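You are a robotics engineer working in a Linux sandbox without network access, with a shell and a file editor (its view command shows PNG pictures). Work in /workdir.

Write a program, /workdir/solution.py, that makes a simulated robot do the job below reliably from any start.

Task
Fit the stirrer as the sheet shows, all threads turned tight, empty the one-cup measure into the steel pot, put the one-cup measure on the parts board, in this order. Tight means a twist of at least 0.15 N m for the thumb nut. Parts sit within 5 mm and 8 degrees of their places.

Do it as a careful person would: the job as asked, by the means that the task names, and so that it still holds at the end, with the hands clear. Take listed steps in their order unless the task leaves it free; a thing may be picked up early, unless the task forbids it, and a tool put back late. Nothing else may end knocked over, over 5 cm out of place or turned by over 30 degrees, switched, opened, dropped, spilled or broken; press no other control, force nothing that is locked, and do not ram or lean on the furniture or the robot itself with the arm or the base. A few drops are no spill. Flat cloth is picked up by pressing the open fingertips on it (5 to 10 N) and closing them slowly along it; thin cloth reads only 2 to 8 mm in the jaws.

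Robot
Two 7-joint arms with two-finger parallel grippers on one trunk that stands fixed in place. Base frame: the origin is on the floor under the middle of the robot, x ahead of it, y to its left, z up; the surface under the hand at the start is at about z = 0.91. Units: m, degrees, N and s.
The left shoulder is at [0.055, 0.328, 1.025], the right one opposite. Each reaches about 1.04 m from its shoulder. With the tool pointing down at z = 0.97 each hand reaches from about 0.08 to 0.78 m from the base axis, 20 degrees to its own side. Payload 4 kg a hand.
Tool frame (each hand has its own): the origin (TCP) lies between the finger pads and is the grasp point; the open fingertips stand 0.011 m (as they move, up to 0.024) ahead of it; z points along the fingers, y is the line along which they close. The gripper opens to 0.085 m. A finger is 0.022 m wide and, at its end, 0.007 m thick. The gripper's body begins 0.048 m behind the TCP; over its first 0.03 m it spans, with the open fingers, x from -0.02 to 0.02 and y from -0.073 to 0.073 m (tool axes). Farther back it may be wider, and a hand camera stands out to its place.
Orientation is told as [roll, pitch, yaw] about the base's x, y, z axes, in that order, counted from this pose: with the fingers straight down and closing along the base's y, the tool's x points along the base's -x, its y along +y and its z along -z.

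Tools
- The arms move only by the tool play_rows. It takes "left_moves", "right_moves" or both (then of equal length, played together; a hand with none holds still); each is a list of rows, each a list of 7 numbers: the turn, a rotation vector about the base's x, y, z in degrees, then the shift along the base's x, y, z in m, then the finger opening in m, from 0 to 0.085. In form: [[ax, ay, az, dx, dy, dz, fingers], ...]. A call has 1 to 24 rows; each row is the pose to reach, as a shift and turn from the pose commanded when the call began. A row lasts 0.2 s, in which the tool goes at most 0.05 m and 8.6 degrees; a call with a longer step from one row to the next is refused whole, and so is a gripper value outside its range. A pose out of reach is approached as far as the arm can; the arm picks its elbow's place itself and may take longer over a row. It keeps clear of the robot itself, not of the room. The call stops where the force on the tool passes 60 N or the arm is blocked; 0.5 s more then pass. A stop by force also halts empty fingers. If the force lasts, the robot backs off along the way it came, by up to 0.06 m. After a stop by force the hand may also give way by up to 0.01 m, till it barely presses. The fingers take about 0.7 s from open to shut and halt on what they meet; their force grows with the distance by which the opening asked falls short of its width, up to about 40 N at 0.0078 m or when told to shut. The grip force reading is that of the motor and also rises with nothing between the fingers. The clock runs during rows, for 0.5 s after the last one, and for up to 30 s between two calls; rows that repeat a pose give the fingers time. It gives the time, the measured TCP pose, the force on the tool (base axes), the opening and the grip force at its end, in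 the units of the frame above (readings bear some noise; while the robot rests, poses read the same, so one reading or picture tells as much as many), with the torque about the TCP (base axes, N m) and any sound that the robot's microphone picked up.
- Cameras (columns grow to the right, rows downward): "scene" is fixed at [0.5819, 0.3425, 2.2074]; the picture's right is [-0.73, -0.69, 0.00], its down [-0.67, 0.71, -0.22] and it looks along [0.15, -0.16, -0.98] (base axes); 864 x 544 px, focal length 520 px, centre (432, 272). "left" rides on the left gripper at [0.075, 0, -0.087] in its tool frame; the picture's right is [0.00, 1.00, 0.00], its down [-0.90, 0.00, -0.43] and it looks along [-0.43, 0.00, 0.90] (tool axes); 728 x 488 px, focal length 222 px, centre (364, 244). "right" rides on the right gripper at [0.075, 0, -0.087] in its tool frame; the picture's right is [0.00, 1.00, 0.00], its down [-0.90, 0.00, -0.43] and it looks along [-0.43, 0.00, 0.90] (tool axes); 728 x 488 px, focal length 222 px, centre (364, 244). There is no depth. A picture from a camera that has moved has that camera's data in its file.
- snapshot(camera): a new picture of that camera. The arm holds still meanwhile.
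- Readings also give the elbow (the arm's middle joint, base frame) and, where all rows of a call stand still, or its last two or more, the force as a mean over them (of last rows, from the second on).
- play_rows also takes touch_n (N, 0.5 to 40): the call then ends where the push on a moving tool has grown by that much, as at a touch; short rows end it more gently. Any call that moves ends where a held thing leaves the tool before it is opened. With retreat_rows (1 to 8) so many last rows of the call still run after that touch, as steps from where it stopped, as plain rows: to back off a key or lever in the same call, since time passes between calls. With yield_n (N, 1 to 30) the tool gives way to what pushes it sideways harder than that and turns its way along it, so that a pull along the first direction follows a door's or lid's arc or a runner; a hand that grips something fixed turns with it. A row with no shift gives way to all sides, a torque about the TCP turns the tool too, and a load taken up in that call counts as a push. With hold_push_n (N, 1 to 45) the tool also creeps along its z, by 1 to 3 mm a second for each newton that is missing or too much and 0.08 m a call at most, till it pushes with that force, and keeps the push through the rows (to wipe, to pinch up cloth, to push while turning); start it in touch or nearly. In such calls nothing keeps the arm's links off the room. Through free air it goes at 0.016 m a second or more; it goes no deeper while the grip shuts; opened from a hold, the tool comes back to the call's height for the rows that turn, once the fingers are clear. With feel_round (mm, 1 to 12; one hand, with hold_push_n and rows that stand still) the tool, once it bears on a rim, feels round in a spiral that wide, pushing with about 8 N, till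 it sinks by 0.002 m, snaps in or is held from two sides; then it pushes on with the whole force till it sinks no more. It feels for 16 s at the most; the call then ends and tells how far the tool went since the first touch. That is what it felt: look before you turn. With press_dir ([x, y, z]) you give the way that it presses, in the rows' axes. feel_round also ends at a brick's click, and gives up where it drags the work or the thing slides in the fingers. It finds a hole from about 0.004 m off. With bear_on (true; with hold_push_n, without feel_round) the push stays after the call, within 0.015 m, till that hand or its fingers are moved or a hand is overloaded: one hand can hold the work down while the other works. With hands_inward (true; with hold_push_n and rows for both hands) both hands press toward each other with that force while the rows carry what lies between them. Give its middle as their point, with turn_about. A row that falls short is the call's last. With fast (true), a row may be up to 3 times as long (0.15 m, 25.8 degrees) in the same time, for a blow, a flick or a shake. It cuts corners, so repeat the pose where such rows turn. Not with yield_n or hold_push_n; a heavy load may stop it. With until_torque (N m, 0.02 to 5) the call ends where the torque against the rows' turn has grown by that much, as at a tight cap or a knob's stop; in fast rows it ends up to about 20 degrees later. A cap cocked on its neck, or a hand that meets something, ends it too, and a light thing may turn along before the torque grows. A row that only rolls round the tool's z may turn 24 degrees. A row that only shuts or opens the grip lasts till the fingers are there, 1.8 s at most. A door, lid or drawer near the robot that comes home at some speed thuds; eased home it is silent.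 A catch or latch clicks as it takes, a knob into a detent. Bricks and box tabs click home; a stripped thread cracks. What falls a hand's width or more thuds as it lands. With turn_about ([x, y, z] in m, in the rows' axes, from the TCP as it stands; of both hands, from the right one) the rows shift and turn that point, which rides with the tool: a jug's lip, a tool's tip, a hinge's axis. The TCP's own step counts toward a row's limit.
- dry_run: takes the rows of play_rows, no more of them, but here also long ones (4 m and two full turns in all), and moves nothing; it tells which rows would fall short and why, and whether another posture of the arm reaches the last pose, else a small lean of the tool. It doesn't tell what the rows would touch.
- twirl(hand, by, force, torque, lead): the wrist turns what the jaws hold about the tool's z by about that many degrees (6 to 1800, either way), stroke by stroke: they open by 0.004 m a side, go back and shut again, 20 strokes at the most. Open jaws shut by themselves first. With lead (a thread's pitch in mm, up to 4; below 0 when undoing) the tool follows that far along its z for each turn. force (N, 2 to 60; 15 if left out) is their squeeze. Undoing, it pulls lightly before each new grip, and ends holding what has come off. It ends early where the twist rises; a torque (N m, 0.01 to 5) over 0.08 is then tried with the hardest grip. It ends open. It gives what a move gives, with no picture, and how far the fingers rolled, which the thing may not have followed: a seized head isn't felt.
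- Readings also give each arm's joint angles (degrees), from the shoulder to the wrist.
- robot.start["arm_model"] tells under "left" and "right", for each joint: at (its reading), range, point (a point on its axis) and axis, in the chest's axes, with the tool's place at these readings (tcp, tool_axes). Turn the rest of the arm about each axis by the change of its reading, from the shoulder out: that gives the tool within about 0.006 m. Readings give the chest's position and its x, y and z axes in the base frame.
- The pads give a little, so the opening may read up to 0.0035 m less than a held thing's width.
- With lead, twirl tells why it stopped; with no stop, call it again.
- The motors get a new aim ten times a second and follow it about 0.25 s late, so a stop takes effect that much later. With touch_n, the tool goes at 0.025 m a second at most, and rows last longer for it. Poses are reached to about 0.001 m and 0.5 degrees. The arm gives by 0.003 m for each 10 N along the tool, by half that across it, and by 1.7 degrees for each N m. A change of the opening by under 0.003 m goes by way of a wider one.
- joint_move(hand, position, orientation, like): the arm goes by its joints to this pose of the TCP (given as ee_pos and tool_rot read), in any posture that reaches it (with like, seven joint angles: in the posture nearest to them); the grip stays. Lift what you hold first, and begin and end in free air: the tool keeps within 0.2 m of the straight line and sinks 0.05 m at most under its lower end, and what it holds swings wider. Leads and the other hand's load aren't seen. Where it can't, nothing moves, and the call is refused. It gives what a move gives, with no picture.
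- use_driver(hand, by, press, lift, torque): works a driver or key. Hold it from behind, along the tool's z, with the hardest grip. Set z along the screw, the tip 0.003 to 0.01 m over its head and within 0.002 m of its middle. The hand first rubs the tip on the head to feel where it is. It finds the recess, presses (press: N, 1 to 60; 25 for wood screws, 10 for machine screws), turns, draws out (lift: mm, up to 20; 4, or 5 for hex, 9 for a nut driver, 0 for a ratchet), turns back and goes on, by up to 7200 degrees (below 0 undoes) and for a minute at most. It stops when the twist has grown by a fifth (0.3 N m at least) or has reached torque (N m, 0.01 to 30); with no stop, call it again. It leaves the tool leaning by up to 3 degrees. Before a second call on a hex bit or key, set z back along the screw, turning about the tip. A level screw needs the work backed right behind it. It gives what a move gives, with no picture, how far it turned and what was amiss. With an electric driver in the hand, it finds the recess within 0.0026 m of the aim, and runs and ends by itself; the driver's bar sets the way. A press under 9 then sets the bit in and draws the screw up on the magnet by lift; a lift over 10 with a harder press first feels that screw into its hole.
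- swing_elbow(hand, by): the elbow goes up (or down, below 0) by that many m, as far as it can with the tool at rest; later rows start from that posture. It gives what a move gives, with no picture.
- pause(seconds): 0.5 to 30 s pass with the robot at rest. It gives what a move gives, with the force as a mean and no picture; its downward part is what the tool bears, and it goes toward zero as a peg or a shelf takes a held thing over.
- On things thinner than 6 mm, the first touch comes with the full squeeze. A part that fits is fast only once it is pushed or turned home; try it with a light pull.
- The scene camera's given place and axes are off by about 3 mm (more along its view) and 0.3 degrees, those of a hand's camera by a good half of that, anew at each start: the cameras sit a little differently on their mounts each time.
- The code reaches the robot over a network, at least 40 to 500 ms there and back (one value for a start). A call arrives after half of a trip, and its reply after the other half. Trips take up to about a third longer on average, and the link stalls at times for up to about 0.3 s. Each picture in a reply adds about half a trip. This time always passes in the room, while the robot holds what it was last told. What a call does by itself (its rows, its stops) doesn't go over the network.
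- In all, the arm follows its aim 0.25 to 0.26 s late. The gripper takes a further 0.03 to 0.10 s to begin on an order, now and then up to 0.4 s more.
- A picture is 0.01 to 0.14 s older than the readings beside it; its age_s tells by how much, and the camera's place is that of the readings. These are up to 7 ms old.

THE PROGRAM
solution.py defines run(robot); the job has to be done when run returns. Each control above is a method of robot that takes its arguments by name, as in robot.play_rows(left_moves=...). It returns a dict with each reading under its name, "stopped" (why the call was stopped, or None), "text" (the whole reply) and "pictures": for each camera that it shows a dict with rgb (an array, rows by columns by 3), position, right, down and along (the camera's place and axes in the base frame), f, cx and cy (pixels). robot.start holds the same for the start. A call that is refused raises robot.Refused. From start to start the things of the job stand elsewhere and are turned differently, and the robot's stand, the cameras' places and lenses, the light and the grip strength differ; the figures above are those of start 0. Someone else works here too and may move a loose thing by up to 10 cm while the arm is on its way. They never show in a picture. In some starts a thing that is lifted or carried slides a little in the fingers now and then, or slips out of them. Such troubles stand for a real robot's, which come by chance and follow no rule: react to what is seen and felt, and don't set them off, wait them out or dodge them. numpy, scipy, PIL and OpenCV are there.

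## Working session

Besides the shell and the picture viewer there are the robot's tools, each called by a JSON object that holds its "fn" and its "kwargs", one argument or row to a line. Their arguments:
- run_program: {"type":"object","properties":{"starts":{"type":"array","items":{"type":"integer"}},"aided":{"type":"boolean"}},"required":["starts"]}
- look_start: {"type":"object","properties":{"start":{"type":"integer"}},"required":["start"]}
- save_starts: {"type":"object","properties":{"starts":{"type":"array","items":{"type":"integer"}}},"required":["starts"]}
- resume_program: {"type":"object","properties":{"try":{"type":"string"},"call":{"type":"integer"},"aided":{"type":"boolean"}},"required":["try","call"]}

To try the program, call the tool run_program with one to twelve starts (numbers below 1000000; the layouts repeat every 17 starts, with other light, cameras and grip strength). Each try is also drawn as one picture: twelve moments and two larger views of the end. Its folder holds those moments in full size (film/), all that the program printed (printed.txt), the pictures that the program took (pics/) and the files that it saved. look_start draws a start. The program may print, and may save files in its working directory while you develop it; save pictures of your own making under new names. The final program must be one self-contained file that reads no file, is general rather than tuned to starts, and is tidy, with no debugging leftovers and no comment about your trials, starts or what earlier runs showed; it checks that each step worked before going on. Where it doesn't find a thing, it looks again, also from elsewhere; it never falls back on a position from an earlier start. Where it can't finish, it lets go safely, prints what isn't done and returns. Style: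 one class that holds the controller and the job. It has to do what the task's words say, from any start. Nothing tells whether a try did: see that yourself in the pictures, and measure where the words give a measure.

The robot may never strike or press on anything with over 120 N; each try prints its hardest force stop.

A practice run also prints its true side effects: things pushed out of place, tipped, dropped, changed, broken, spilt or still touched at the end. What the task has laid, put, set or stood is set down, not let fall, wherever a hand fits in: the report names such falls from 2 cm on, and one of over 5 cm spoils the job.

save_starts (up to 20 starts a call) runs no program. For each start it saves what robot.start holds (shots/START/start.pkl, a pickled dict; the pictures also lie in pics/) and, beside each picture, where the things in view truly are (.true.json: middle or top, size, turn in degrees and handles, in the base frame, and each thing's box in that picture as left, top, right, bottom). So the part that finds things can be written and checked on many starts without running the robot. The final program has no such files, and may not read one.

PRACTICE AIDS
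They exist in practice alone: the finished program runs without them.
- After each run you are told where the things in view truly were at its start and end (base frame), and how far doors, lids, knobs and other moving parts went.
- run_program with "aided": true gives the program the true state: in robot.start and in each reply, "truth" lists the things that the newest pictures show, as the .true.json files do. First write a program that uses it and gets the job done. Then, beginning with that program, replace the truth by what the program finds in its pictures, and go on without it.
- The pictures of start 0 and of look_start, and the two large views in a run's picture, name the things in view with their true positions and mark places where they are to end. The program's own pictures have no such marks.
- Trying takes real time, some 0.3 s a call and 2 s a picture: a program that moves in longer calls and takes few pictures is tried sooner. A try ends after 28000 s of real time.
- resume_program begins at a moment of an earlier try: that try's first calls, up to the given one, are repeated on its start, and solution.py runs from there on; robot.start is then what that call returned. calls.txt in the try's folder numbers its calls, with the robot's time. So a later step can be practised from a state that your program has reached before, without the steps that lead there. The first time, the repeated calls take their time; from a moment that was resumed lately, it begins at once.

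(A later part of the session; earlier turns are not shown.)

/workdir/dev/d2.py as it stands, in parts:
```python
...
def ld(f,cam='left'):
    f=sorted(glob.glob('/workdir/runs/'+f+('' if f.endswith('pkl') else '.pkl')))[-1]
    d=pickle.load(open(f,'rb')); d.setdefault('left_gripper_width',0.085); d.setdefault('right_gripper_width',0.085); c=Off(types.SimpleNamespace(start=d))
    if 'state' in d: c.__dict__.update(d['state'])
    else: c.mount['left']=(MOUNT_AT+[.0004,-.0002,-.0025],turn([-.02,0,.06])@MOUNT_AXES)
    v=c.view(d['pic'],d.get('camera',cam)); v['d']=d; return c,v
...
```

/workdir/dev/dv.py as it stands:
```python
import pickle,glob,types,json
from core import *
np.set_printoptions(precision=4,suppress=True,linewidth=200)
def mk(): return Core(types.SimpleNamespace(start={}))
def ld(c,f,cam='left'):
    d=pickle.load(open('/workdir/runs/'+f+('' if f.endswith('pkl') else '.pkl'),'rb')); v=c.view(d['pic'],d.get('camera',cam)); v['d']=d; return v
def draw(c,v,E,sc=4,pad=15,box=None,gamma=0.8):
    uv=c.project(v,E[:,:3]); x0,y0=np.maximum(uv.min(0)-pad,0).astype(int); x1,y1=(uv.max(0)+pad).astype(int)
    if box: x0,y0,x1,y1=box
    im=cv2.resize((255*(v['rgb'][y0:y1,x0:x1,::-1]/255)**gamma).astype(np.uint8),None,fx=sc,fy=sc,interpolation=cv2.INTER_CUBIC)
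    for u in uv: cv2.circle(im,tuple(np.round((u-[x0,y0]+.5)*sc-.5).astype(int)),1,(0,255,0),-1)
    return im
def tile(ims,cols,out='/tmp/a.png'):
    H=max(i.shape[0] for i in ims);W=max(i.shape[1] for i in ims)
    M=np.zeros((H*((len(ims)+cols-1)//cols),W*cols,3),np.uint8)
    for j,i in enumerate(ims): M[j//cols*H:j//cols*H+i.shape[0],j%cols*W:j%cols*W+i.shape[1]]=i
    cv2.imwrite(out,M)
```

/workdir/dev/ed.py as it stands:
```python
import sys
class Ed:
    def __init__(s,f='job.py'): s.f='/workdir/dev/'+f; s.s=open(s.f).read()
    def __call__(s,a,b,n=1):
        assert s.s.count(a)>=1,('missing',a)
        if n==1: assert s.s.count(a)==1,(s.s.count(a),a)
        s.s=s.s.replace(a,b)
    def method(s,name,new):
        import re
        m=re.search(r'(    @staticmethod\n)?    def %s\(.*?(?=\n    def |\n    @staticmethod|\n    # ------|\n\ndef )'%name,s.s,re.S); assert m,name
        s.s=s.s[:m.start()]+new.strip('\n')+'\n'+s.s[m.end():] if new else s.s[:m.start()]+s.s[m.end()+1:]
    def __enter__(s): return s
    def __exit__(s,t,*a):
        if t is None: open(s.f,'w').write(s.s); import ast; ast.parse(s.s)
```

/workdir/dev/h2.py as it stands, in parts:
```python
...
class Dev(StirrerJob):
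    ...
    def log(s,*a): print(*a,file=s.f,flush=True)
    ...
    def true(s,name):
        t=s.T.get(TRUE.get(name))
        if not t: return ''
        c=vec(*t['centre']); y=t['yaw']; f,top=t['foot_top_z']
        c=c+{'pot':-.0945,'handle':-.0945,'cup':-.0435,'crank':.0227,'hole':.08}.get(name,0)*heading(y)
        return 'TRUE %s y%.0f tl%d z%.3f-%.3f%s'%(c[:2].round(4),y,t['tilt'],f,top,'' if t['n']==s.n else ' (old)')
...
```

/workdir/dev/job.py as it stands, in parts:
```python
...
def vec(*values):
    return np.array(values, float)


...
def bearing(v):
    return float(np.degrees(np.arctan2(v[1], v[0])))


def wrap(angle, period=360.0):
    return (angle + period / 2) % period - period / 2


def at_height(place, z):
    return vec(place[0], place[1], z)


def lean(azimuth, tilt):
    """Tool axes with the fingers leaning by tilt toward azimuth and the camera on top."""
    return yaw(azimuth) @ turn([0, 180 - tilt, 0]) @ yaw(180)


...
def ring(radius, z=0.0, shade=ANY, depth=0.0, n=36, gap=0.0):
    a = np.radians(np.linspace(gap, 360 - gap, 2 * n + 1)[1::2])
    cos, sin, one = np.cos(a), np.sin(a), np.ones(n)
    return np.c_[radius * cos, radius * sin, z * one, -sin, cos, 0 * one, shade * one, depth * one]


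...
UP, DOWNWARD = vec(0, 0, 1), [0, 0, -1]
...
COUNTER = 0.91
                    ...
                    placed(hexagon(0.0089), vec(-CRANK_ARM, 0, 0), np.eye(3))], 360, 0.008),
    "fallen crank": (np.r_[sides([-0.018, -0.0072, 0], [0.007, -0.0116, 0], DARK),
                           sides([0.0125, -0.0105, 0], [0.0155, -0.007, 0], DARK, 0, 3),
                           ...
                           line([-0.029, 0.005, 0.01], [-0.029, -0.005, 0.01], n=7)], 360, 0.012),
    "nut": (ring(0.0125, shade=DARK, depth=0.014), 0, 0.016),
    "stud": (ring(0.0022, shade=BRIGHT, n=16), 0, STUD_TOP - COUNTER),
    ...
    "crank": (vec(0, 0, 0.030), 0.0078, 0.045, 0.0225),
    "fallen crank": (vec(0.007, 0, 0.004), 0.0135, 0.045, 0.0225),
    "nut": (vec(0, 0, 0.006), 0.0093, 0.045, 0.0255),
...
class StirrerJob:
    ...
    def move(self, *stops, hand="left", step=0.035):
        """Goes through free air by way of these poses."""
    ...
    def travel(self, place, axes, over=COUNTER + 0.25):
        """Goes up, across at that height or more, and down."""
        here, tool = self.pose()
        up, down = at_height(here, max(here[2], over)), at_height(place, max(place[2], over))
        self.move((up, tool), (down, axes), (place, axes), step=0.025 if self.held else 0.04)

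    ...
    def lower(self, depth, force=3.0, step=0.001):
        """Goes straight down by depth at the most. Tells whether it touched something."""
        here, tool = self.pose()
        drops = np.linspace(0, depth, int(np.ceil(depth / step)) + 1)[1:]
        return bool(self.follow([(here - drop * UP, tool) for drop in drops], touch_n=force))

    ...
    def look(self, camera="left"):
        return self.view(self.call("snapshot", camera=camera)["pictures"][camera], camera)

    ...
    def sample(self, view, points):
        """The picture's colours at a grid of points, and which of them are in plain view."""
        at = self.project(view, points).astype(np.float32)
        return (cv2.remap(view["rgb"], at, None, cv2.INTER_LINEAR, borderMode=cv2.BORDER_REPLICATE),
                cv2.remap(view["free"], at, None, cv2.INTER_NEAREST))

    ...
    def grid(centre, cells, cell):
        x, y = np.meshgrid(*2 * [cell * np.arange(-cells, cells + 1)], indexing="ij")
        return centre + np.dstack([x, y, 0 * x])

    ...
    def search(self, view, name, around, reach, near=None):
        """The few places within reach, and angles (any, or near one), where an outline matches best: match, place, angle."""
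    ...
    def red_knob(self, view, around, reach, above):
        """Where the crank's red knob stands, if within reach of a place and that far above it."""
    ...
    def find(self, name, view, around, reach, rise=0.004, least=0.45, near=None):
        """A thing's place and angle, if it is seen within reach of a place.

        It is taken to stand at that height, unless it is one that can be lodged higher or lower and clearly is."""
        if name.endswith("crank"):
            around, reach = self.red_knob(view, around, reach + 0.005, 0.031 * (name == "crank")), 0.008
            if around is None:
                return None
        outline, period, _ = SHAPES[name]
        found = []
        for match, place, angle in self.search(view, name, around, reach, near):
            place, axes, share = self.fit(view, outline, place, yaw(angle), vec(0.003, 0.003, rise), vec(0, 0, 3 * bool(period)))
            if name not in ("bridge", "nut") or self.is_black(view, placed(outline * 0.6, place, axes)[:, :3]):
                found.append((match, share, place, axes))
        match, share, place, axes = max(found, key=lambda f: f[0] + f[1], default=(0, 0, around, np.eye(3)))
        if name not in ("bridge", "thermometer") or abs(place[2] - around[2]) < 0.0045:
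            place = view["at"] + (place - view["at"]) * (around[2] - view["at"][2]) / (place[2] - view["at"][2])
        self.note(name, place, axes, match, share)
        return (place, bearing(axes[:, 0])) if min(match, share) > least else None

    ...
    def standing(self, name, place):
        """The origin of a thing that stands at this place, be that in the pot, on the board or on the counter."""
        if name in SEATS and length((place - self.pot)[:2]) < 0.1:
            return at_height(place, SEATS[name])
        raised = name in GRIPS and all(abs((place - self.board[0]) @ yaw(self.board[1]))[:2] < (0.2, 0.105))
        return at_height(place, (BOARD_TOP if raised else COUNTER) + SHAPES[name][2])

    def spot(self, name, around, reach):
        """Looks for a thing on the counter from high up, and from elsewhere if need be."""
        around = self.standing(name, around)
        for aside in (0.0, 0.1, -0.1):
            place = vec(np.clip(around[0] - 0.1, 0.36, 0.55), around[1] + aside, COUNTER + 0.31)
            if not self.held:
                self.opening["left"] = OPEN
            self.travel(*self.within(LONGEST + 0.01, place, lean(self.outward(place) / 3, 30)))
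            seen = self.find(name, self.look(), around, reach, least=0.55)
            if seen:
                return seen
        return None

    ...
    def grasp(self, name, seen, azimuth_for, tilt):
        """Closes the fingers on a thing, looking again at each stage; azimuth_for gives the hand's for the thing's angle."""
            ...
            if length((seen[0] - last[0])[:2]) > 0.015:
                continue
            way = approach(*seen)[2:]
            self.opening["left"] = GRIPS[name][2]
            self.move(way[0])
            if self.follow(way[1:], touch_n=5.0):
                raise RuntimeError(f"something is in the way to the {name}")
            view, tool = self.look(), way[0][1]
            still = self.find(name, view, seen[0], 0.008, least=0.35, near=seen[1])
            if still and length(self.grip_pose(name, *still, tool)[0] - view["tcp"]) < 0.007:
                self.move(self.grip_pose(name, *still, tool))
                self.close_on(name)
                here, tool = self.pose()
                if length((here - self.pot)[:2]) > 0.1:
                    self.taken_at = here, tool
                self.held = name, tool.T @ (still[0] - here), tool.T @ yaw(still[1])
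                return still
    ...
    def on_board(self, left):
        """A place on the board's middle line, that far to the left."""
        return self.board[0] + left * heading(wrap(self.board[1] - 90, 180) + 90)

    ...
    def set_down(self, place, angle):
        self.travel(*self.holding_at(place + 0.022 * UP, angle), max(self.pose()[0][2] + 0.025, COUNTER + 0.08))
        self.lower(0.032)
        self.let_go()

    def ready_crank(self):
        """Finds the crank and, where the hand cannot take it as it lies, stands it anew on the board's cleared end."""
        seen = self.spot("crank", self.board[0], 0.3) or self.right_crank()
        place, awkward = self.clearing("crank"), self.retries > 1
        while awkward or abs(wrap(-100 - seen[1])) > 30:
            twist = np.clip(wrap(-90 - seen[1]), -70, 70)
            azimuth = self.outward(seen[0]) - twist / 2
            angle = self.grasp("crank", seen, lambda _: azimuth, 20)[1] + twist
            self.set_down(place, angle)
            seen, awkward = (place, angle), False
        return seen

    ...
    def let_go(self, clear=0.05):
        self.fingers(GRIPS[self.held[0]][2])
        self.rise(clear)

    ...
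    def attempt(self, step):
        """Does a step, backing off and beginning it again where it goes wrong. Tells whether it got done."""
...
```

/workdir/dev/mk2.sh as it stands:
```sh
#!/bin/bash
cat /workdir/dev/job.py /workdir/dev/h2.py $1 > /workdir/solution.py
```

```bash
cd /workdir/dev; cat > t10.py <<'EOF'
from d2 import *
import re
ims=[]
for run in ('034_start118','044_start219','045_start220','045_start215','042_start216','042_start217'):
    for f in sorted(glob.glob('/workdir/runs/%s/p*.pkl'%run)):
        d=pickle.load(open(f,'rb')); t=[t for t in d.get('truth',[]) if t['name']=='crank arm']
        if not t or t[0]['tilt']<80 or d.get('camera','left')!='left': continue
        c,v=ld(f[len('/workdir/runs/'):]); t=t[0]
        if v['at'][0]>0.7 and v['at'][2]>1.1: continue
        a=c.red_knob(v,at_height(t['centre'],0.93),0.1,0)
        if a is None: print(f[-22:],'none'); continue
        P=c.grid(a,60,0.0005); rgb,free=c.sample(v,P)
        red=((rgb[...,0]>1.9*rgb[...,1:].max(2)+10)&(free>0))
        pts=P[red]; m=pts.mean(0); w,V=np.linalg.eigh(np.cov((pts-m)[:,:2].T)); ax=V[:,1]; sk=(((pts-m)[:,:2]@ax)**3).mean()/w[1]**1.5
        if sk>0: ax=-ax
        print(f[-21:-4],'cam z%.2f'%v['at'][2],m[:2].round(4),'ang %.0f'%bearing(ax),'sd',(np.sqrt(w)*1e3).round(1),'sk%.2f'%abs(sk),'area %d'%(len(pts)/4),'true',t['centre'][:2],t['yaw'],t['foot_top_z'][1])
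        im=rgb[::-1,::-1,::-1].astype(np.uint8).copy(); e=cv2.morphologyEx(red[::-1,::-1].astype(np.uint8),cv2.MORPH_GRADIENT,np.ones((2,2)))>0; im[e]=(0,255,0); ims.append(im)
n=12; ims+= [ims[0]*0]*(-len(ims)%n)
cv2.imwrite('/tmp/a.png',np.vstack([np.hstack(ims[i:i+n]) for i in range(0,len(ims),n)]))
EOF
python t10.py > /tmp/o.txt; wc -l /tmp/o.txt; awk 'NR%2==0' /tmp/o.txt | head -70
```

```text
136 /tmp/o.txt
034_start118/p072 cam z1.33 [ 0.5397 -0.1151] ang -3 sd [5.9 9.3] sk0.26 area 596 true [0.533, -0.093] -91.0 0.946
034_start118/p080 cam z1.33 [ 0.5393 -0.1153] ang -1 sd [5.5 9.4] sk0.20 area 570 true [0.533, -0.093] -91.0 0.946
034_start118/p084 cam z1.33 [ 0.5393 -0.115 ] ang 2 sd [5.6 9.6] sk0.19 area 594 true [0.533, -0.093] -91.0 0.946
034_start118/p092 cam z1.34 [ 0.5399 -0.1152] ang -3 sd [5.9 9.4] sk0.24 area 589 true [0.533, -0.093] -91.0 0.946
044_start219/p087 cam z1.13 [ 0.5669 -0.0873] ang -98 sd [ 5.7 10.7] sk0.24 area 620 true [0.546, -0.079] -10.0 0.946
044_start219/p093 cam z1.33 [ 0.5679 -0.0883] ang -98 sd [5.4 9.5] sk0.16 area 619 true [0.546, -0.079] -10.0 0.946
044_start219/p102 cam z1.33 [ 0.5677 -0.0888] ang -98 sd [5.5 9.5] sk0.18 area 624 true [0.546, -0.079] -10.0 0.946
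044_start219/p111 cam z1.33 [ 0.5677 -0.0883] ang -97 sd [5.5 9.4] sk0.15 area 620 true [0.546, -0.079] -10.0 0.946
044_start219/p120 cam z1.33 [ 0.5681 -0.0889] ang -100 sd [5.5 9.3] sk0.21 area 607 true [0.546, -0.079] -10.0 0.946
045_start220/p079 cam z1.14 [0.5545 0.0295] ang -99 sd [ 5.7 10.8] sk0.23 area 656 true [0.534, 0.038] -10.0 0.946
045_start220/p085 cam z1.34 [0.5543 0.0285] ang -99 sd [5.5 9.8] sk0.19 area 638 true [0.534, 0.038] -10.0 0.946
045_start220/p089 cam z1.33 [0.5543 0.0287] ang -99 sd [ 5.4 10.6] sk0.20 area 677 true [0.534, 0.038] -10.0 0.946
045_start220/p097 cam z1.33 [0.554  0.0289] ang -99 sd [ 5.5 10.6] sk0.18 area 682 true [0.534, 0.038] -10.0 0.946
045_start220/p101 cam z1.34 [0.5541 0.0279] ang -100 sd [ 5.4 11.3] sk0.15 area 734 true [0.534, 0.038] -10.0 0.946
045_start220/p105 cam z1.16 [0.5545 0.0288] ang -99 sd [ 5.6 10.9] sk0.25 area 679 true [0.534, 0.038] -10.0 0.946
045_start220/p116 cam z1.14 [0.553  0.0364] ang -112 sd [ 5.5 11.7] sk0.16 area 780 true [0.535, 0.05] -24.0 0.946
045_start215/p083 cam z1.13 [0.5269 0.1466] ang -98 sd [ 5.6 10.5] sk0.29 area 604 true [0.505, 0.155] -8.0 0.946
045_start215/p089 cam z1.33 [0.5279 0.1474] ang -97 sd [5.2 9.4] sk0.13 area 558 true [0.505, 0.155] -8.0 0.946
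045_start215/p093 cam z1.33 [0.5275 0.1469] ang -98 sd [ 5.2 10.4] sk0.20 area 641 true [0.505, 0.155] -8.0 0.946
045_start215/p101 cam z1.33 [0.5274 0.1465] ang -97 sd [ 5.2 10.2] sk0.21 area 623 true [0.505, 0.155] -8.0 0.946
045_start215/p105 cam z1.33 [0.5273 0.1462] ang -98 sd [ 5.2 10.9] sk0.16 area 677 true [0.505, 0.155] -8.0 0.946
045_start215/p109 cam z1.16 [0.5269 0.1459] ang -97 sd [ 5.5 10.8] sk0.30 area 656 true [0.505, 0.155] -8.0 0.946
045_start215/p114 cam z1.16 [0.5266 0.1459] ang -97 sd [ 5.5 10.8] sk0.29 area 654 true [0.505, 0.155] -8.0 0.946
045_start215/p126 cam z1.14 [0.527  0.0985] ang -102 sd [ 5.4 11.4] sk0.19 area 734 true [0.506, 0.109] -13.0 0.946
045_start215/p131 cam z1.14 [0.5269 0.0986] ang -102 sd [ 5.4 11.3] sk0.21 area 725 true [0.506, 0.109] -13.0 0.946
045_start215/p140 cam z1.33 [0.5279 0.0978] ang -101 sd [5.3 9.2] sk0.17 area 568 true [0.506, 0.109] -13.0 0.946
045_start215/p144 cam z1.33 [0.5275 0.099 ] ang -101 sd [ 5.2 10.2] sk0.12 area 595 true [0.506, 0.109] -13.0 0.946
045_start215/p149 cam z1.03 [0.5271 0.0971] ang -102 sd [ 5.4 12. ] sk0.20 area 699 true [0.506, 0.109] -13.0 0.946
045_start215/p154 cam z1.03 [0.5268 0.0971] ang -102 sd [ 5.4 11.9] sk0.23 area 688 true [0.506, 0.109] -13.0 0.946
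045_start215/p159 cam z1.03 [0.5268 0.0971] ang -103 sd [ 5.4 11.9] sk0.23 area 692 true [0.506, 0.109] -13.0 0.946
045_start215/p170 cam z1.01 [0.5267 0.0946] ang -108 sd [ 5.3 12.4] sk0.38 area 679 true [0.507, 0.11] -17.0 0.946
045_start215/p179 cam z1.33 [0.5281 0.0988] ang -106 sd [ 5.3 10.2] sk0.11 area 588 true [0.507, 0.11] -17.0 0.946
045_start215/p183 cam z1.34 [0.5278 0.0983] ang -106 sd [ 5.2 10.8] sk0.16 area 672 true [0.507, 0.11] -17.0 0.946
045_start215/p187 cam z1.16 [0.527  0.0984] ang -107 sd [ 5.5 10.7] sk0.23 area 677 true [0.507, 0.11] -17.0 0.946
045_start215/p192 cam z1.16 [0.5271 0.098 ] ang -107 sd [ 5.6 10.6] sk0.25 area 680 true [0.507, 0.11] -17.0 0.946
045_start215/p197 cam z1.16 [0.5272 0.0981] ang -106 sd [ 5.5 10.6] sk0.24 area 684 true [0.507, 0.11] -17.0 0.946
045_start215/p202 cam z1.16 [0.5273 0.0977] ang -107 sd [ 5.5 10.6] sk0.24 area 679 true [0.507, 0.11] -17.0 0.946
045_start215/p207 cam z1.16 [0.5272 0.098 ] ang -107 sd [ 5.5 10.6] sk0.24 area 680 true [0.507, 0.11] -17.0 0.946
045_start215/p213 cam z1.07 [0.5277 0.0991] ang -106 sd [ 5.5 11.9] sk0.17 area 758 true [0.507, 0.11] -17.0 0.946
042_start216/p089 cam z1.33 [ 0.4632 -0.0294] ang -79 sd [ 5.5 11.1] sk0.23 area 717 true [0.461, -0.022] -81.0 0.987
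042_start216/p093 cam z1.33 [ 0.4634 -0.03  ] ang -80 sd [ 5.5 11.8] sk0.20 area 757 true [0.461, -0.022] -81.0 0.987
042_start216/p097 cam z1.33 [ 0.4635 -0.0285] ang -79 sd [ 5.3 11. ] sk0.26 area 672 true [0.461, -0.022] -81.0 0.987
042_start216/p102 cam z1.04 [ 0.4628 -0.0308] ang -80 sd [ 5.2 12.2] sk0.30 area 732 true [0.461, -0.022] -81.0 0.987
042_start216/p113 cam z1.02 [ 0.4665 -0.0343] ang -121 sd [ 5.2 13.8] sk0.27 area 835 true [0.471, -0.026] -121.0 0.987
042_start216/p124 cam z1.33 [ 0.4826 -0.0217] ang -134 sd [ 5.3 13.1] sk0.48 area 750 true [0.484, -0.018] -136.0 0.987
042_start216/p128 cam z1.34 [ 0.4826 -0.0211] ang -138 sd [ 5.3 13.6] sk0.26 area 803 true [0.484, -0.018] -136.0 0.987
042_start216/p132 cam z1.16 [ 0.4745 -0.0279] ang -137 sd [5.9 7.1] sk0.07 area 492 true [0.484, -0.018] -136.0 0.987
/042_start216/p137.pkl none
/042_start216/p142.pkl none
042_start216/p148 cam z1.04 [ 0.4787 -0.0231] ang -134 sd [ 5.3 13. ] sk0.27 area 777 true [0.484, -0.018] -136.0 0.987
/042_start216/p154.pkl none
042_start217/p080 cam z1.06 [0.4573 0.0309] ang -79 sd [ 5.1 12.3] sk0.26 area 751 true [0.456, 0.039] -80.0 0.987
042_start217/p090 cam z1.34 [0.4572 0.0318] ang -77 sd [ 5.3 10.2] sk0.34 area 611 true [0.456, 0.039] -80.0 0.987
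042_start217/p094 cam z1.34 [0.4571 0.0327] ang -77 sd [ 5.3 11.1] sk0.28 area 693 true [0.456, 0.039] -80.0 0.987
042_start217/p098 cam z1.16 [0.457  0.0316] ang -80 sd [ 5.2 11.4] sk0.28 area 696 true [0.456, 0.039] -80.0 0.987
042_start217/p103 cam z1.16 [0.4572 0.0317] ang -79 sd [ 5.1 11.6] sk0.26 area 705 true [0.456, 0.039] -80.0 0.987
042_start217/p115 cam z1.14 [0.4609 0.034 ] ang -115 sd [ 5.3 13.1] sk0.23 area 795 true [0.462, 0.039] -115.0 0.987
042_start217/p120 cam z1.14 [0.4606 0.0335] ang -115 sd [ 5.3 12.9] sk0.22 area 786 true [0.462, 0.039] -115.0 0.987
042_start217/p125 cam z1.14 [0.4602 0.0332] ang -114 sd [ 5.3 12.6] sk0.22 area 772 true [0.462, 0.039] -115.0 0.987
042_start217/p130 cam z1.14 [0.4605 0.0338] ang -116 sd [ 5.3 13. ] sk0.23 area 793 true [0.462, 0.039] -115.0 0.987
042_start217/p135 cam z1.14 [0.4608 0.0341] ang -117 sd [ 5.4 13.2] sk0.23 area 807 true [0.462, 0.039] -115.0 0.987
042_start217/p145 cam z1.34 [0.4611 0.035 ] ang -116 sd [ 5.1 12.9] sk0.30 area 753 true [0.462, 0.039] -115.0 0.987
042_start217/p149 cam z1.34 [0.4604 0.0342] ang -115 sd [ 5.2 12.8] sk0.22 area 765 true [0.462, 0.039] -115.0 0.987
042_start217/p153 cam z1.16 [0.4599 0.0332] ang -115 sd [ 5.4 11.7] sk0.29 area 724 true [0.462, 0.039] -115.0 0.987
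042_start217/p159 cam z1.16 [0.4573 0.0274] ang -129 sd [5.8 6.9] sk0.04 area 492 true [0.464, 0.04] -118.0 0.987
042_start217/p167 cam z1.34 [0.4608 0.0329] ang -119 sd [ 5.6 10.3] sk0.39 area 571 true [0.464, 0.04] -118.0 0.987
042_start217/p171 cam z1.33 [0.4624 0.0364] ang -118 sd [ 5.2 13.3] sk0.29 area 769 true [0.464, 0.04] -118.0 0.987
042_start217/p176 cam z1.20 [0.4615 0.0346] ang -118 sd [ 5.2 12.5] sk0.41 area 730 true [0.464, 0.04] -118.0 0.987
```

View /tmp/a.png

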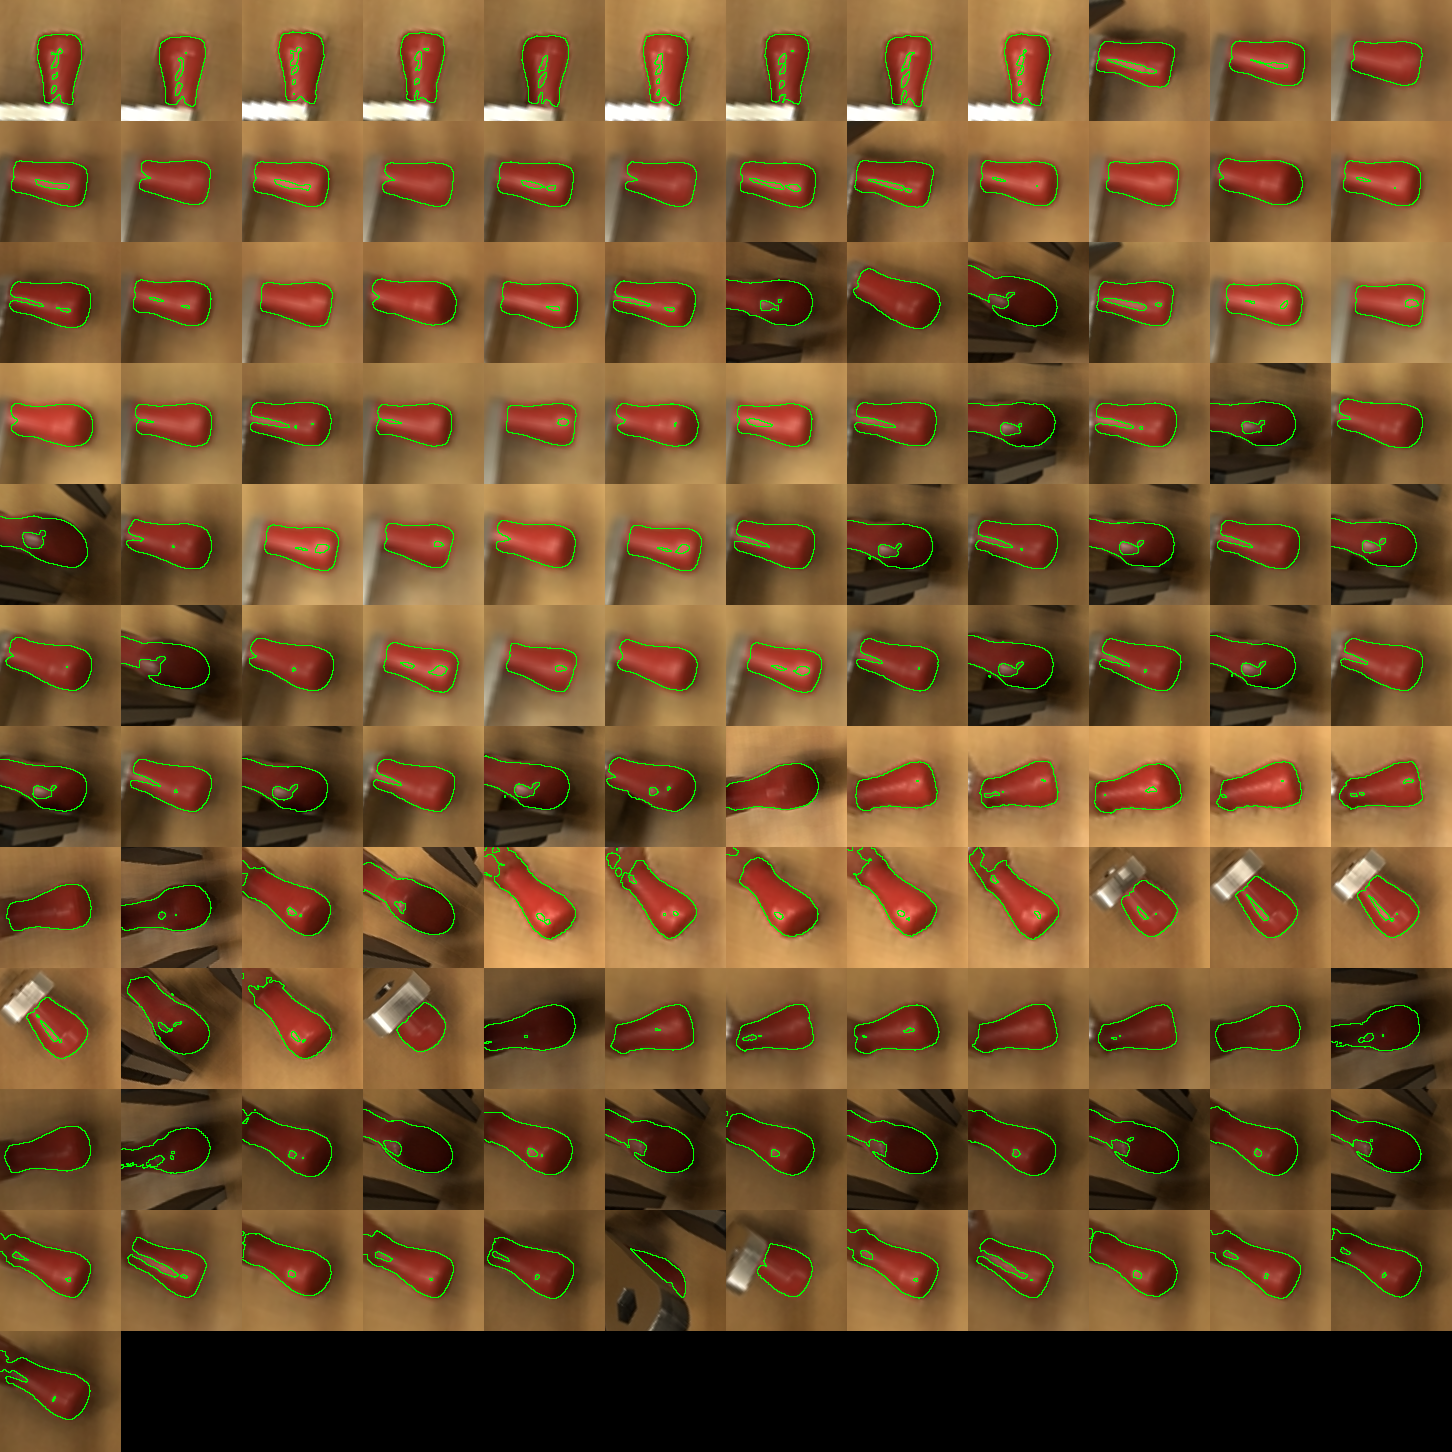

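```bash
cd /workdir/runs; python - <<'EOF'
import glob,re,collections,numpy as np
C=collections.defaultdict(list)
for f in glob.glob('03[4-8]_*/log.txt')+glob.glob('04*_*/log.txt'):
    L=open(f).read().split('\n')
    for i,l in enumerate(L):
        m=re.match(r'   > ([a-z]+) \[.*sc(\S+) sh(\S+) *(.*)',l)
        if m and 'PIC' in L[i-1]:
            who=L[i-2].split()[1]
            kind='spot' if 'seek' in who or 'spot' in who else 'hover' if who.startswith(('move<travel<grasp','move<grasp')) else 'close' if 'grasp' in who else None
            if kind and float(m[2])>0 and not re.search('tl8',m[4]): C[m[1],kind].append(min(float(m[2]),float(m[3])))
for k in sorted(C): print(k,len(C[k]),np.sort(C[k])[:6],np.median(C[k]))
EOF
```

```text
('board', 'spot') 69 [0.59 0.73 0.77 0.78 0.8  0.8 ] 0.86
('bridge', 'close') 51 [0.56 0.56 0.56 0.56 0.57 0.57] 0.59
('bridge', 'hover') 51 [0.64 0.65 0.65 0.65 0.65 0.66] 0.68
('bridge', 'spot') 58 [0.59 0.64 0.64 0.65 0.65 0.65] 0.73
('crank', 'close') 63 [0.56 0.57 0.58 0.58 0.59 0.59] 0.62
('crank', 'hover') 70 [0.59 0.63 0.64 0.65 0.72 0.72] 0.875
('crank', 'spot') 57 [0.24 0.76 0.77 0.77 0.77 0.78] 0.82
('cup', 'close') 67 [0.35 0.4  0.42 0.44 0.44 0.44] 0.68
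('cup', 'hover') 67 [0.59 0.63 0.64 0.64 0.64 0.65] 0.75
('cup', 'spot') 53 [0.4  0.43 0.45 0.49 0.49 0.54] 0.78
('nut', 'close') 42 [0.68 0.69 0.69 0.72 0.72 0.73] 0.78
('nut', 'hover') 45 [0.72 0.76 0.77 0.79 0.8  0.8 ] 0.87
('nut', 'spot') 43 [0.75 0.77 0.78 0.78 0.79 0.79] 0.85
('paddle', 'close') 57 [0.77 0.81 0.81 0.82 0.82 0.82] 0.85
('paddle', 'hover') 57 [0.89 0.89 0.9  0.9  0.91 0.92] 0.94
('paddle', 'spot') 57 [0.66 0.66 0.7  0.7  0.71 0.72] 0.75
('pot', 'spot') 57 [0.61 0.64 0.65 0.66 0.67 0.67] 0.79
('thermometer', 'close') 34 [0.71 0.75 0.75 0.77 0.77 0.77] 0.85
('thermometer', 'hover') 36 [0.38 0.43 0.79 0.84 0.86 0.86] 0.92
('thermometer', 'spot') 40 [0.39 0.4  0.43 0.44 0.48 0.51] 0.67
```

```bash
cd /workdir/runs; python - <<'EOF'
import glob,re,collections,numpy as np
for f in sorted(glob.glob('03[4-8]_*/log.txt')+glob.glob('04*_*/log.txt')):
    L=open(f).read().split('\n')
    for i,l in enumerate(L):
        m=re.match(r'   > ([a-z]+) \[.*sc(\S+) sh(\S+) *(.*)',l)
        if m and 'PIC' in L[i-1]:
            who=L[i-2].split()[1]
            kind='spot' if 'seek' in who or 'spot' in who else 'hover' if who.startswith(('move<travel<grasp','move<grasp')) else 'close' if 'grasp' in who else None
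            if kind and float(m[2])>0 and not re.search('tl8',m[4]) and min(float(m[2]),float(m[3]))<{'spot':.62,'hover':.55,'close':.45}[kind]: print(f[:12],L[i-1].split()[0],kind,re.sub(' +',' ',l)[:120])
EOF
```

```text
035_start120 #261 close  > cup [0.4556 0.3249 0.962 ] y-13.3 tl0.0 sc0.44 sh0.74 TRUE [0.4548 0.3255] y-14 tl0 z0.910-0.962
035_start124 #250 spot  > thermometer [ 0.4532 -0.132 1.041 ] y0.0 tl0.0 sc0.60 sh0.77 TRUE [ 0.456 -0.13 ] y-89 tl4 z0.916-1.044
035_start128 #210 spot  > thermometer [ 0.4543 -0.2197 1.0346] y0.0 tl0.0 sc0.60 sh0.90 TRUE [ 0.451 -0.216] y-87 tl2 z0.917-1.043
035_start130 #57 spot  > crank [ 0.3184 -0.054 0.926 ] y-133.8 tl0.0 sc0.32 sh0.24 TRUE [ 0.4799 -0.0004] y-80 tl0 z0.918-0.962
035_start131 #250 spot  > thermometer [0.3915 0.1513 1.041 ] y0.0 tl0.0 sc0.51 sh0.59 TRUE [0.795 0.236] y-35 tl0 z0.952-1.076
035_start131 #252 hover  > thermometer [0.4039 0.2195 1.041 ] y0.0 tl0.0 sc0.43 sh0.69 TRUE [0.795 0.236] y-35 tl0 z0.952-1.076
035_start131 #258 spot  > thermometer [ 0.2236 -0.2269 1.041 ] y0.0 tl0.0 sc0.40 sh0.63 TRUE [0.795 0.236] y-35 tl0 z0.952-1.076
035_start131 #260 spot  > thermometer [0.7457 0.0247 1.041 ] y0.0 tl0.0 sc0.48 sh0.50 TRUE [0.795 0.236] y-35 tl0 z0.952-1.076
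035_start131 #262 hover  > thermometer [0.852 0.0035 1.041 ] y0.0 tl0.0 sc0.38 sh0.60 TRUE [0.795 0.236] y-35 tl0 z0.952-1.076
035_start131 #268 spot  > thermometer [0.3944 0.1673 1.041 ] y0.0 tl0.0 sc0.39 sh0.56 TRUE [0.795 0.236] y-35 tl0 z0.952-1.076
035_start131 #270 spot  > thermometer [0.3999 0.1476 1.041 ] y0.0 tl0.0 sc0.44 sh0.77 TRUE [0.795 0.236] y-35 tl0 z0.952-1.076
035_start131 #272 spot  > thermometer [0.406 0.1419 1.041 ] y0.0 tl0.0 sc0.43 sh0.58 TRUE [0.795 0.236] y-35 tl0 z0.952-1.076
035_start133 #34 spot  > bridge [ 0.5776 -0.2976 0.944 ] y86.6 tl0.0 sc0.70 sh0.59 TRUE [ 0.576 -0.298] y-91 tl0 z0.924-0.944
036_start119 #228 spot  > thermometer [ 0.4757 -0.3018 1.041 ] y0.0 tl0.0 sc0.59 sh0.81 TRUE [ 0.474 -0.3 ] y-93 tl2 z0.917-1.043
036_start119 #263 close  > cup [0.4408 0.2246 0.962 ] y26.2 tl0.0 sc0.44 sh0.75 TRUE [0.4399 0.2249] y26 tl0 z0.910-0.962
036_start127 #282 close  > cup [0.4309 0.133 0.962 ] y15.9 tl0.0 sc0.35 sh0.69 TRUE [0.427 0.1337] y15 tl0 z0.910-0.962
038_start117 #287 spot  > cup [0.2879 0.2012 0.962 ] y-95.9 tl0.0 sc0.56 sh0.54 TRUE [0.276 0.2492] y171 tl180 z0.000-0.052
038_start117 #289 spot  > cup [0.2874 0.272 0.962 ] y-123.7 tl0.0 sc0.57 sh0.54 TRUE [0.276 0.2492] y171 tl180 z0.000-0.052
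038_start117 #291 spot  > cup [0.2872 0.1281 0.962 ] y-106.1 tl0.0 sc0.60 sh0.40 TRUE [0.276 0.2492] y171 tl180 z0.000-0.052
038_start117 #295 spot  > cup [0.2886 0.1998 0.962 ] y-119.3 tl0.0 sc0.56 sh0.54 TRUE [0.276 0.2492] y171 tl180 z0.000-0.052
038_start117 #297 spot  > cup [0.2864 0.2734 0.962 ] y-118.3 tl0.0 sc0.57 sh0.45 TRUE [0.276 0.2492] y171 tl180 z0.000-0.052
038_start117 #299 spot  > cup [0.2882 0.1276 0.962 ] y-107.9 tl0.0 sc0.56 sh0.49 TRUE [0.276 0.2492] y171 tl180 z0.000-0.052
038_start117 #303 spot  > cup [0.2888 0.1986 0.962 ] y-117.4 tl0.0 sc0.58 sh0.49 TRUE [0.276 0.2492] y171 tl180 z0.000-0.052
038_start117 #305 spot  > cup [0.2871 0.274 0.962 ] y-123.6 tl0.0 sc0.57 sh0.54 TRUE [0.276 0.2492] y171 tl180 z0.000-0.052
038_start117 #307 spot  > cup [0.2881 0.1267 0.962 ] y-103.7 tl0.0 sc0.58 sh0.43 TRUE [0.276 0.2492] y171 tl180 z0.000-0.052
038_start123 #273 spot  > board [ 0.4205 -0.112 0.918 ] y93.6 tl0.0 sc0.59 sh0.73 TRUE [ 0.42 -0.111] y-87 tl0 z0.910-0.968
038_start124 #208 spot  > thermometer [ 0.4614 -0.1332 1.0337] y0.0 tl0.0 sc0.59 sh0.92 TRUE [ 0.459 -0.13 ] y-86 tl2 z0.917-1.043
038_start128 #211 spot  > thermometer [ 0.4542 -0.2195 1.0345] y0.0 tl0.0 sc0.61 sh0.92 TRUE [ 0.451 -0.216] y-87 tl2 z0.917-1.043
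040_start127 #39 close  > cup [0.4277 0.1334 0.962 ] y15.0 tl0.0 sc0.42 sh0.66 
041_start205 #211 spot  > thermometer [ 0.4982 -0.2329 1.0347] y0.0 tl0.0 sc0.58 sh0.94 TRUE [ 0.495 -0.228] y-90 tl2 z0.917-1.043
041_start212 #236 close  > cup [0.4277 0.1332 0.962 ] y15.0 tl0.0 sc0.44 sh0.55 TRUE [0.427 0.1337] y15 tl0 z0.910-0.962
041_start214 #242 close  > cup [0.3989 0.2886 0.962 ] y25.4 tl0.0 sc0.40 sh0.66 TRUE [0.3976 0.2886] y25 tl0 z0.910-0.962
041_start215 #210 spot  > thermometer [ 0.5073 -0.1365 1.0342] y0.0 tl0.0 sc0.60 sh0.92 TRUE [ 0.504 -0.131] y-88 tl2 z0.917-1.043
045_start220 #5 spot  > pot [0.818 0.2503 1.046 ] y0.0 tl0.0 sc0.62 sh0.61 TRUE [0.8196 0.2509] y-64 tl0 z0.928-1.072
```

```bash
cd /workdir/dev; python - <<'EOF'
from ed import *
import re
with Ed() as rep:
    a=rep.s.index('    "fallen crank": (np.r_['); b=rep.s.index('    "nut": (ring(0.0125')
    rep.s=rep.s[:a]+'    "fallen crank": (None, 360, 0.012),\n'+rep.s[b:]
    rep('"fallen crank": (vec(0.007, 0, 0.004)','"fallen crank": (vec(0.009, 0, 0.004)')
    rep.method('red_knob','''
    def is_red(self, view, points):
        rgb, free = self.sample(view, points)
        return (rgb[..., 0] > 1.9 * rgb[..., 1:].max(2) + 10) & (free > 0)

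    def red_knob(self, view, around, reach, above):
        """Where the crank's red knob stands, if within reach of a place and that far above it."""
        points = self.grid(around + above * UP, int(reach / 0.001) + 40, 0.001)
        red = self.is_red(view, points).astype(np.float32)
        score = cv2.GaussianBlur(red, None, 7) - cv2.GaussianBlur(red, None, 20)
        score[np.linalg.norm((points - around)[..., :2], axis=2) > reach] = 0
        return at_height(points[np.unravel_index(score.argmax(), score.shape)], around[2]) if score.max() > 0.15 else None

    def lying_knob(self, view, around):
        """The middle of the red knob that lies on its side near a place, and which way its thick end points."""
        points = self.grid(around, 60, 0.0005)
        patch = points[self.is_red(view, points)]
        spread = patch - patch.mean(0)
        axis = np.linalg.svd(spread, full_matrices=False)[2][0]
        return patch.mean(0), bearing(-axis * ((spread @ axis) ** 3).sum())
''')
    rep('''            if around is None:
                return None
''','''            if around is None:
                return None
        if name == "fallen crank":
            return self.lying_knob(view, around)
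''')
    rep('def spot(self, name, around, reach):','def spot(self, name, around, reach, least=0.55):')
    rep('seen = self.find(name, self.look(), around, reach, least=0.55)\n            if seen:\n                return seen','seen = self.find(name, self.look(), around, reach, least=least)\n            if seen:\n                return seen')
    rep('self.spot("crank", self.board[0], 0.3) or','self.spot("crank", self.board[0], 0.3, 0.64) or')
    rep('least=0.35, near=seen[1])','least=0.3, near=seen[1])')
    rep('while awkward or abs(wrap(-100 - seen[1])) > 30:','while awkward or abs(wrap(-95 - seen[1])) > 33:')
EOF
cat > x6.py <<'EOF'

def run(robot):
    s=Dev(robot)
    try:
        for n in ('prepare','fit_paddle','fit_bridge'):
            if not s.attempt(getattr(s,n)): return
        s.log('== LAY')
        seen=s.ready_crank()
        place=s.standing('crank',s.on_board(0.1))
        A=-100 if s.pot[1]>0.25 else 20 if s.pot[1]<0.15 else -40
        s.grasp('crank',seen,lambda a:a+(70 if A>-60 and A<0 else 0 if A<0 else 60),20); s.set_down(place,A+(90 if A<-60 else -90))
        s.grasp('crank',(place,A+(90 if A<-60 else -90)),lambda a:A,60)
        s.travel(place+0.06*UP,lean(A,-10),COUNTER+0.08)
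        s.lower(0.06); s.let_go()
        s.move((place+0.1*UP,lean(-30,20)))
        s.look(); s.log('== LAID',s.true('crank'))
        s.attempt(s.fit_crank)
        s.look(); s.log('== END',s.true('crank'))
    except (RuntimeError,KeyError) as e: print('FAILED',repr(e))
EOF
./mk2.sh x6.py
```

```text
(no output)
```

{"fn": "run_program", "kwargs": {
  "starts": [215,212,216],
  "aided": true
}}

```text
start 215: the program ran to its end; ended at 340 s after 155 calls; force stops 0; side effects: none; picture: runs/046_start215/film.png
truly, at the start (base frame, m): stirring paddle middle [0.524, 0.161, 0.992], turned -43.0 degrees; stirrer bridge middle [0.6, -0.034, 0.934], turned -88.0 degrees; crank arm middle [0.476, 0.022, 0.94], turned -80.0 degrees; milk thermometer middle [0.504, -0.131, 0.98], turned -88.0 degrees; thumb nut middle [0.495, -0.06, 0.926], turned -88.0 degrees; one-cup measure middle [0.524, 0.437, 0.936], turned 112.0 degrees; steel pot middle [0.811, 0.216, 1.0], turned -64.0 degrees; parts board top [0.528, 0.036, 0.918], turned -88.0 degrees; parts board middle [0.528, 0.036, 0.939], turned -88.0 degrees; top left drawer unit drawer middle [0.622, 0.372, 0.779], slid to 0.0 (shut 0.0, open 0.475); glass measuring jug middle [0.757, -0.173, 0.968], turned -78.0 degrees; black pot trivet middle [0.77, 0.3, 0.919], turned -90.0 degrees
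truly, at the end (base frame, m): stirrer bridge middle [0.77, 0.299, 1.046], turned 27.0 degrees; crank arm middle [0.783, 0.276, 1.08], turned -62.0 degrees; milk thermometer middle [0.504, -0.131, 0.98], turned -88.0 degrees; thumb nut middle [0.495, -0.06, 0.926], turned -88.0 degrees; one-cup measure middle [0.524, 0.437, 0.936], turned 112.0 degrees; steel pot middle [0.811, 0.216, 1.0], turned -64.0 degrees; parts board top [0.528, 0.036, 0.918], turned -88.0 degrees; open sugar bag middle [0.955, 0.17, 0.979], turned -82.0 degrees; short whisk middle [0.87, 0.078, 0.937], turned 2.0 degrees; short wooden spoon middle [0.76, 0.462, 0.918], turned 0.0 degrees; milk bottle cap middle [0.849, -0.048, 1.158], turned -90.0 degrees; glass milk bottle middle [0.849, -0.048, 1.036], turned -90.0 degrees; dial middle [0.945, 0.5, 0.958], turned to 0.0 degrees (shut 0.0, open 355.0); purple dye cap middle [1.102, 0.257, 0.979], turned -80.0 degrees; kitchen timer middle [0.945, 0.5, 0.927], turned -90.0 degrees; blue dye cap middle [1.11, 0.21, 0.979], turned -80.0 degrees
truly, parts that move: top left drawer unit drawer slides from 0 (shut) to 475 (open) mm: 0 at the start, 0 to 0 on the way, 0 at the end; dial turns from 0 (shut) to 355 (open) degrees: 0 at the start, 0 to 0 on the way, 0 at the end; kitchen scale tare button slides from 0 (shut) to 2 (open) mm: -0 at the start, -0 to -0 on the way, -0 at the end

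start 212: the program ran to its end; ended at 331 s after 147 calls; force stops 0; side effects: none; picture: runs/046_start212/film.png
truly, at the start (base frame, m): stirring paddle middle [0.452, -0.109, 0.992], turned -44.0 degrees; stirrer bridge middle [0.525, -0.305, 0.934], turned -89.0 degrees; crank arm middle [0.403, -0.248, 0.94], turned -81.0 degrees; milk thermometer middle [0.428, -0.401, 0.98], turned -89.0 degrees; thumb nut middle [0.421, -0.329, 0.926], turned -89.0 degrees; one-cup measure middle [0.469, 0.145, 0.936], turned 15.0 degrees; steel pot middle [0.761, 0.016, 1.0], turned -64.0 degrees; parts board top [0.454, -0.234, 0.918], turned -89.0 degrees; parts board middle [0.454, -0.234, 0.939], turned -89.0 degrees; kitchen scale tare button middle [0.624, 0.33, 0.929], slid to -0.0 (shut 0.0, open 0.002); glass measuring jug middle [0.707, -0.373, 0.968], turned -78.0 degrees; cooker oven dial middle [0.34, 0.58, 0.833], turned to 0.0 degrees (shut 0.0, open 260.0); kitchen scale middle [0.71, 0.385, 0.919], turned -90.0 degrees; short wooden spoon middle [0.71, 0.262, 0.918], turned 0.0 degrees; top left drawer unit drawer middle [0.572, 0.172, 0.779], slid to 0.0 (shut 0.0, open 0.475); milk bottle cap middle [0.799, -0.248, 1.158], turned -90.0 degrees
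truly, at the end (base frame, m): stirrer bridge middle [0.717, 0.1, 1.046], turned 28.0 degrees; crank arm middle [0.73, 0.077, 1.08], turned -61.0 degrees; milk thermometer middle [0.428, -0.401, 0.98], turned -89.0 degrees; thumb nut middle [0.421, -0.329, 0.926], turned -89.0 degrees; one-cup measure middle [0.469, 0.145, 0.936], turned 15.0 degrees; steel pot middle [0.761, 0.017, 1.0], turned -63.0 degrees; parts board top [0.454, -0.234, 0.918], turned -89.0 degrees; open sugar bag middle [0.905, -0.03, 0.979], turned -82.0 degrees; short whisk middle [0.82, -0.122, 0.937], turned 2.0 degrees; short wooden spoon middle [0.71, 0.262, 0.918], turned 0.0 degrees; milk bottle cap middle [0.799, -0.248, 1.158], turned -90.0 degrees; glass milk bottle middle [0.799, -0.248, 1.036], turned -90.0 degrees; dial middle [0.895, 0.3, 0.958], turned to 0.0 degrees (shut 0.0, open 355.0); purple dye cap middle [1.052, 0.057, 0.979], turned -80.0 degrees; kitchen timer middle [0.895, 0.3, 0.927], turned -90.0 degrees; kitchen scale tare button middle [0.624, 0.33, 0.929], slid to -0.0 (shut 0.0, open 0.002)
truly, parts that move: kitchen scale tare button slides from 0 (shut) to 2 (open) mm: -0 at the start, -0 to -0 on the way, -0 at the end; cooker oven dial turns from 0 (shut) to 260 (open) degrees: 0 at the start, 0 to 0 on the way, 0 at the end; top left drawer unit drawer slides from 0 (shut) to 475 (open) mm: 0 at the start, 0 to 0 on the way, 0 at the end; dial turns from 0 (shut) to 355 (open) degrees: 0 at the start, 0 to 0 on the way, 0 at the end

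start 216: the program ran to its end; ended at 146 s after 63 calls; force stops 0; side effects: stir crank is still touched; picture: runs/046_start216/film.png
truly, at the start (base frame, m): stirring paddle middle [0.461, -0.002, 0.992], turned -43.0 degrees; stirrer bridge middle [0.536, -0.197, 0.934], turned -88.0 degrees; crank arm middle [0.413, -0.142, 0.94], turned -80.0 degrees; milk thermometer middle [0.441, -0.294, 0.98], turned -88.0 degrees; thumb nut middle [0.432, -0.223, 0.926], turned -88.0 degrees; one-cup measure middle [0.441, 0.224, 0.936], turned -10.0 degrees; steel pot middle [0.761, 0.116, 1.0], turned -64.0 degrees; parts board top [0.465, -0.127, 0.918], turned -88.0 degrees; parts board middle [0.465, -0.127, 0.939], turned -88.0 degrees; kitchen scale tare button middle [0.624, 0.43, 0.929], slid to -0.0 (shut 0.0, open 0.002); glass measuring jug middle [0.707, -0.273, 0.968], turned -78.0 degrees; top left drawer unit drawer middle [0.572, 0.272, 0.779], slid to 0.0 (shut 0.0, open 0.475); short wooden spoon middle [0.71, 0.362, 0.918], turned 0.0 degrees; kitchen scale middle [0.71, 0.485, 0.919], turned -90.0 degrees; black pot trivet middle [0.72, 0.2, 0.919], turned -90.0 degrees
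truly, at the end (base frame, m): stirring paddle middle [0.722, 0.198, 1.007], turned -63.0 degrees; stirrer bridge middle [0.722, 0.198, 1.046], turned 26.0 degrees; crank arm middle [0.477, -0.019, 0.94], turned -136.0 degrees; milk thermometer middle [0.441, -0.294, 0.98], turned -88.0 degrees; thumb nut middle [0.432, -0.223, 0.926], turned -88.0 degrees; one-cup measure middle [0.441, 0.224, 0.936], turned -10.0 degrees; steel pot middle [0.761, 0.116, 1.0], turned -64.0 degrees; parts board top [0.465, -0.127, 0.918], turned -88.0 degrees; parts board middle [0.465, -0.127, 0.939], turned -88.0 degrees; orange bottle cap middle [0.743, -0.677, 1.085], turned 178.0 degrees; short whisk middle [0.82, -0.022, 0.937], turned 2.0 degrees; glass milk bottle middle [0.799, -0.148, 1.036], turned -90.0 degrees; glass measuring jug middle [0.707, -0.273, 0.968], turned -78.0 degrees; small milk bottle middle [0.743, -0.677, 1.0], turned 178.0 degrees; orange bottle cap middle [0.79, -0.616, 1.085], turned -128.0 degrees; milk bottle cap middle [0.799, -0.148, 1.158], turned -90.0 degrees
truly, parts that move: kitchen scale tare button slides from 0 (shut) to 2 (open) mm: -0 at the start, -0 to -0 on the way, -0 at the end; top left drawer unit drawer slides from 0 (shut) to 475 (open) mm: 0 at the start, 0 to 0 on the way, 0 at the end; dial turns from 0 (shut) to 355 (open) degrees: 0 at the start, 0 to 0 on the way, 0 at the end
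FAILED RuntimeError('the crank left the fingers')
```

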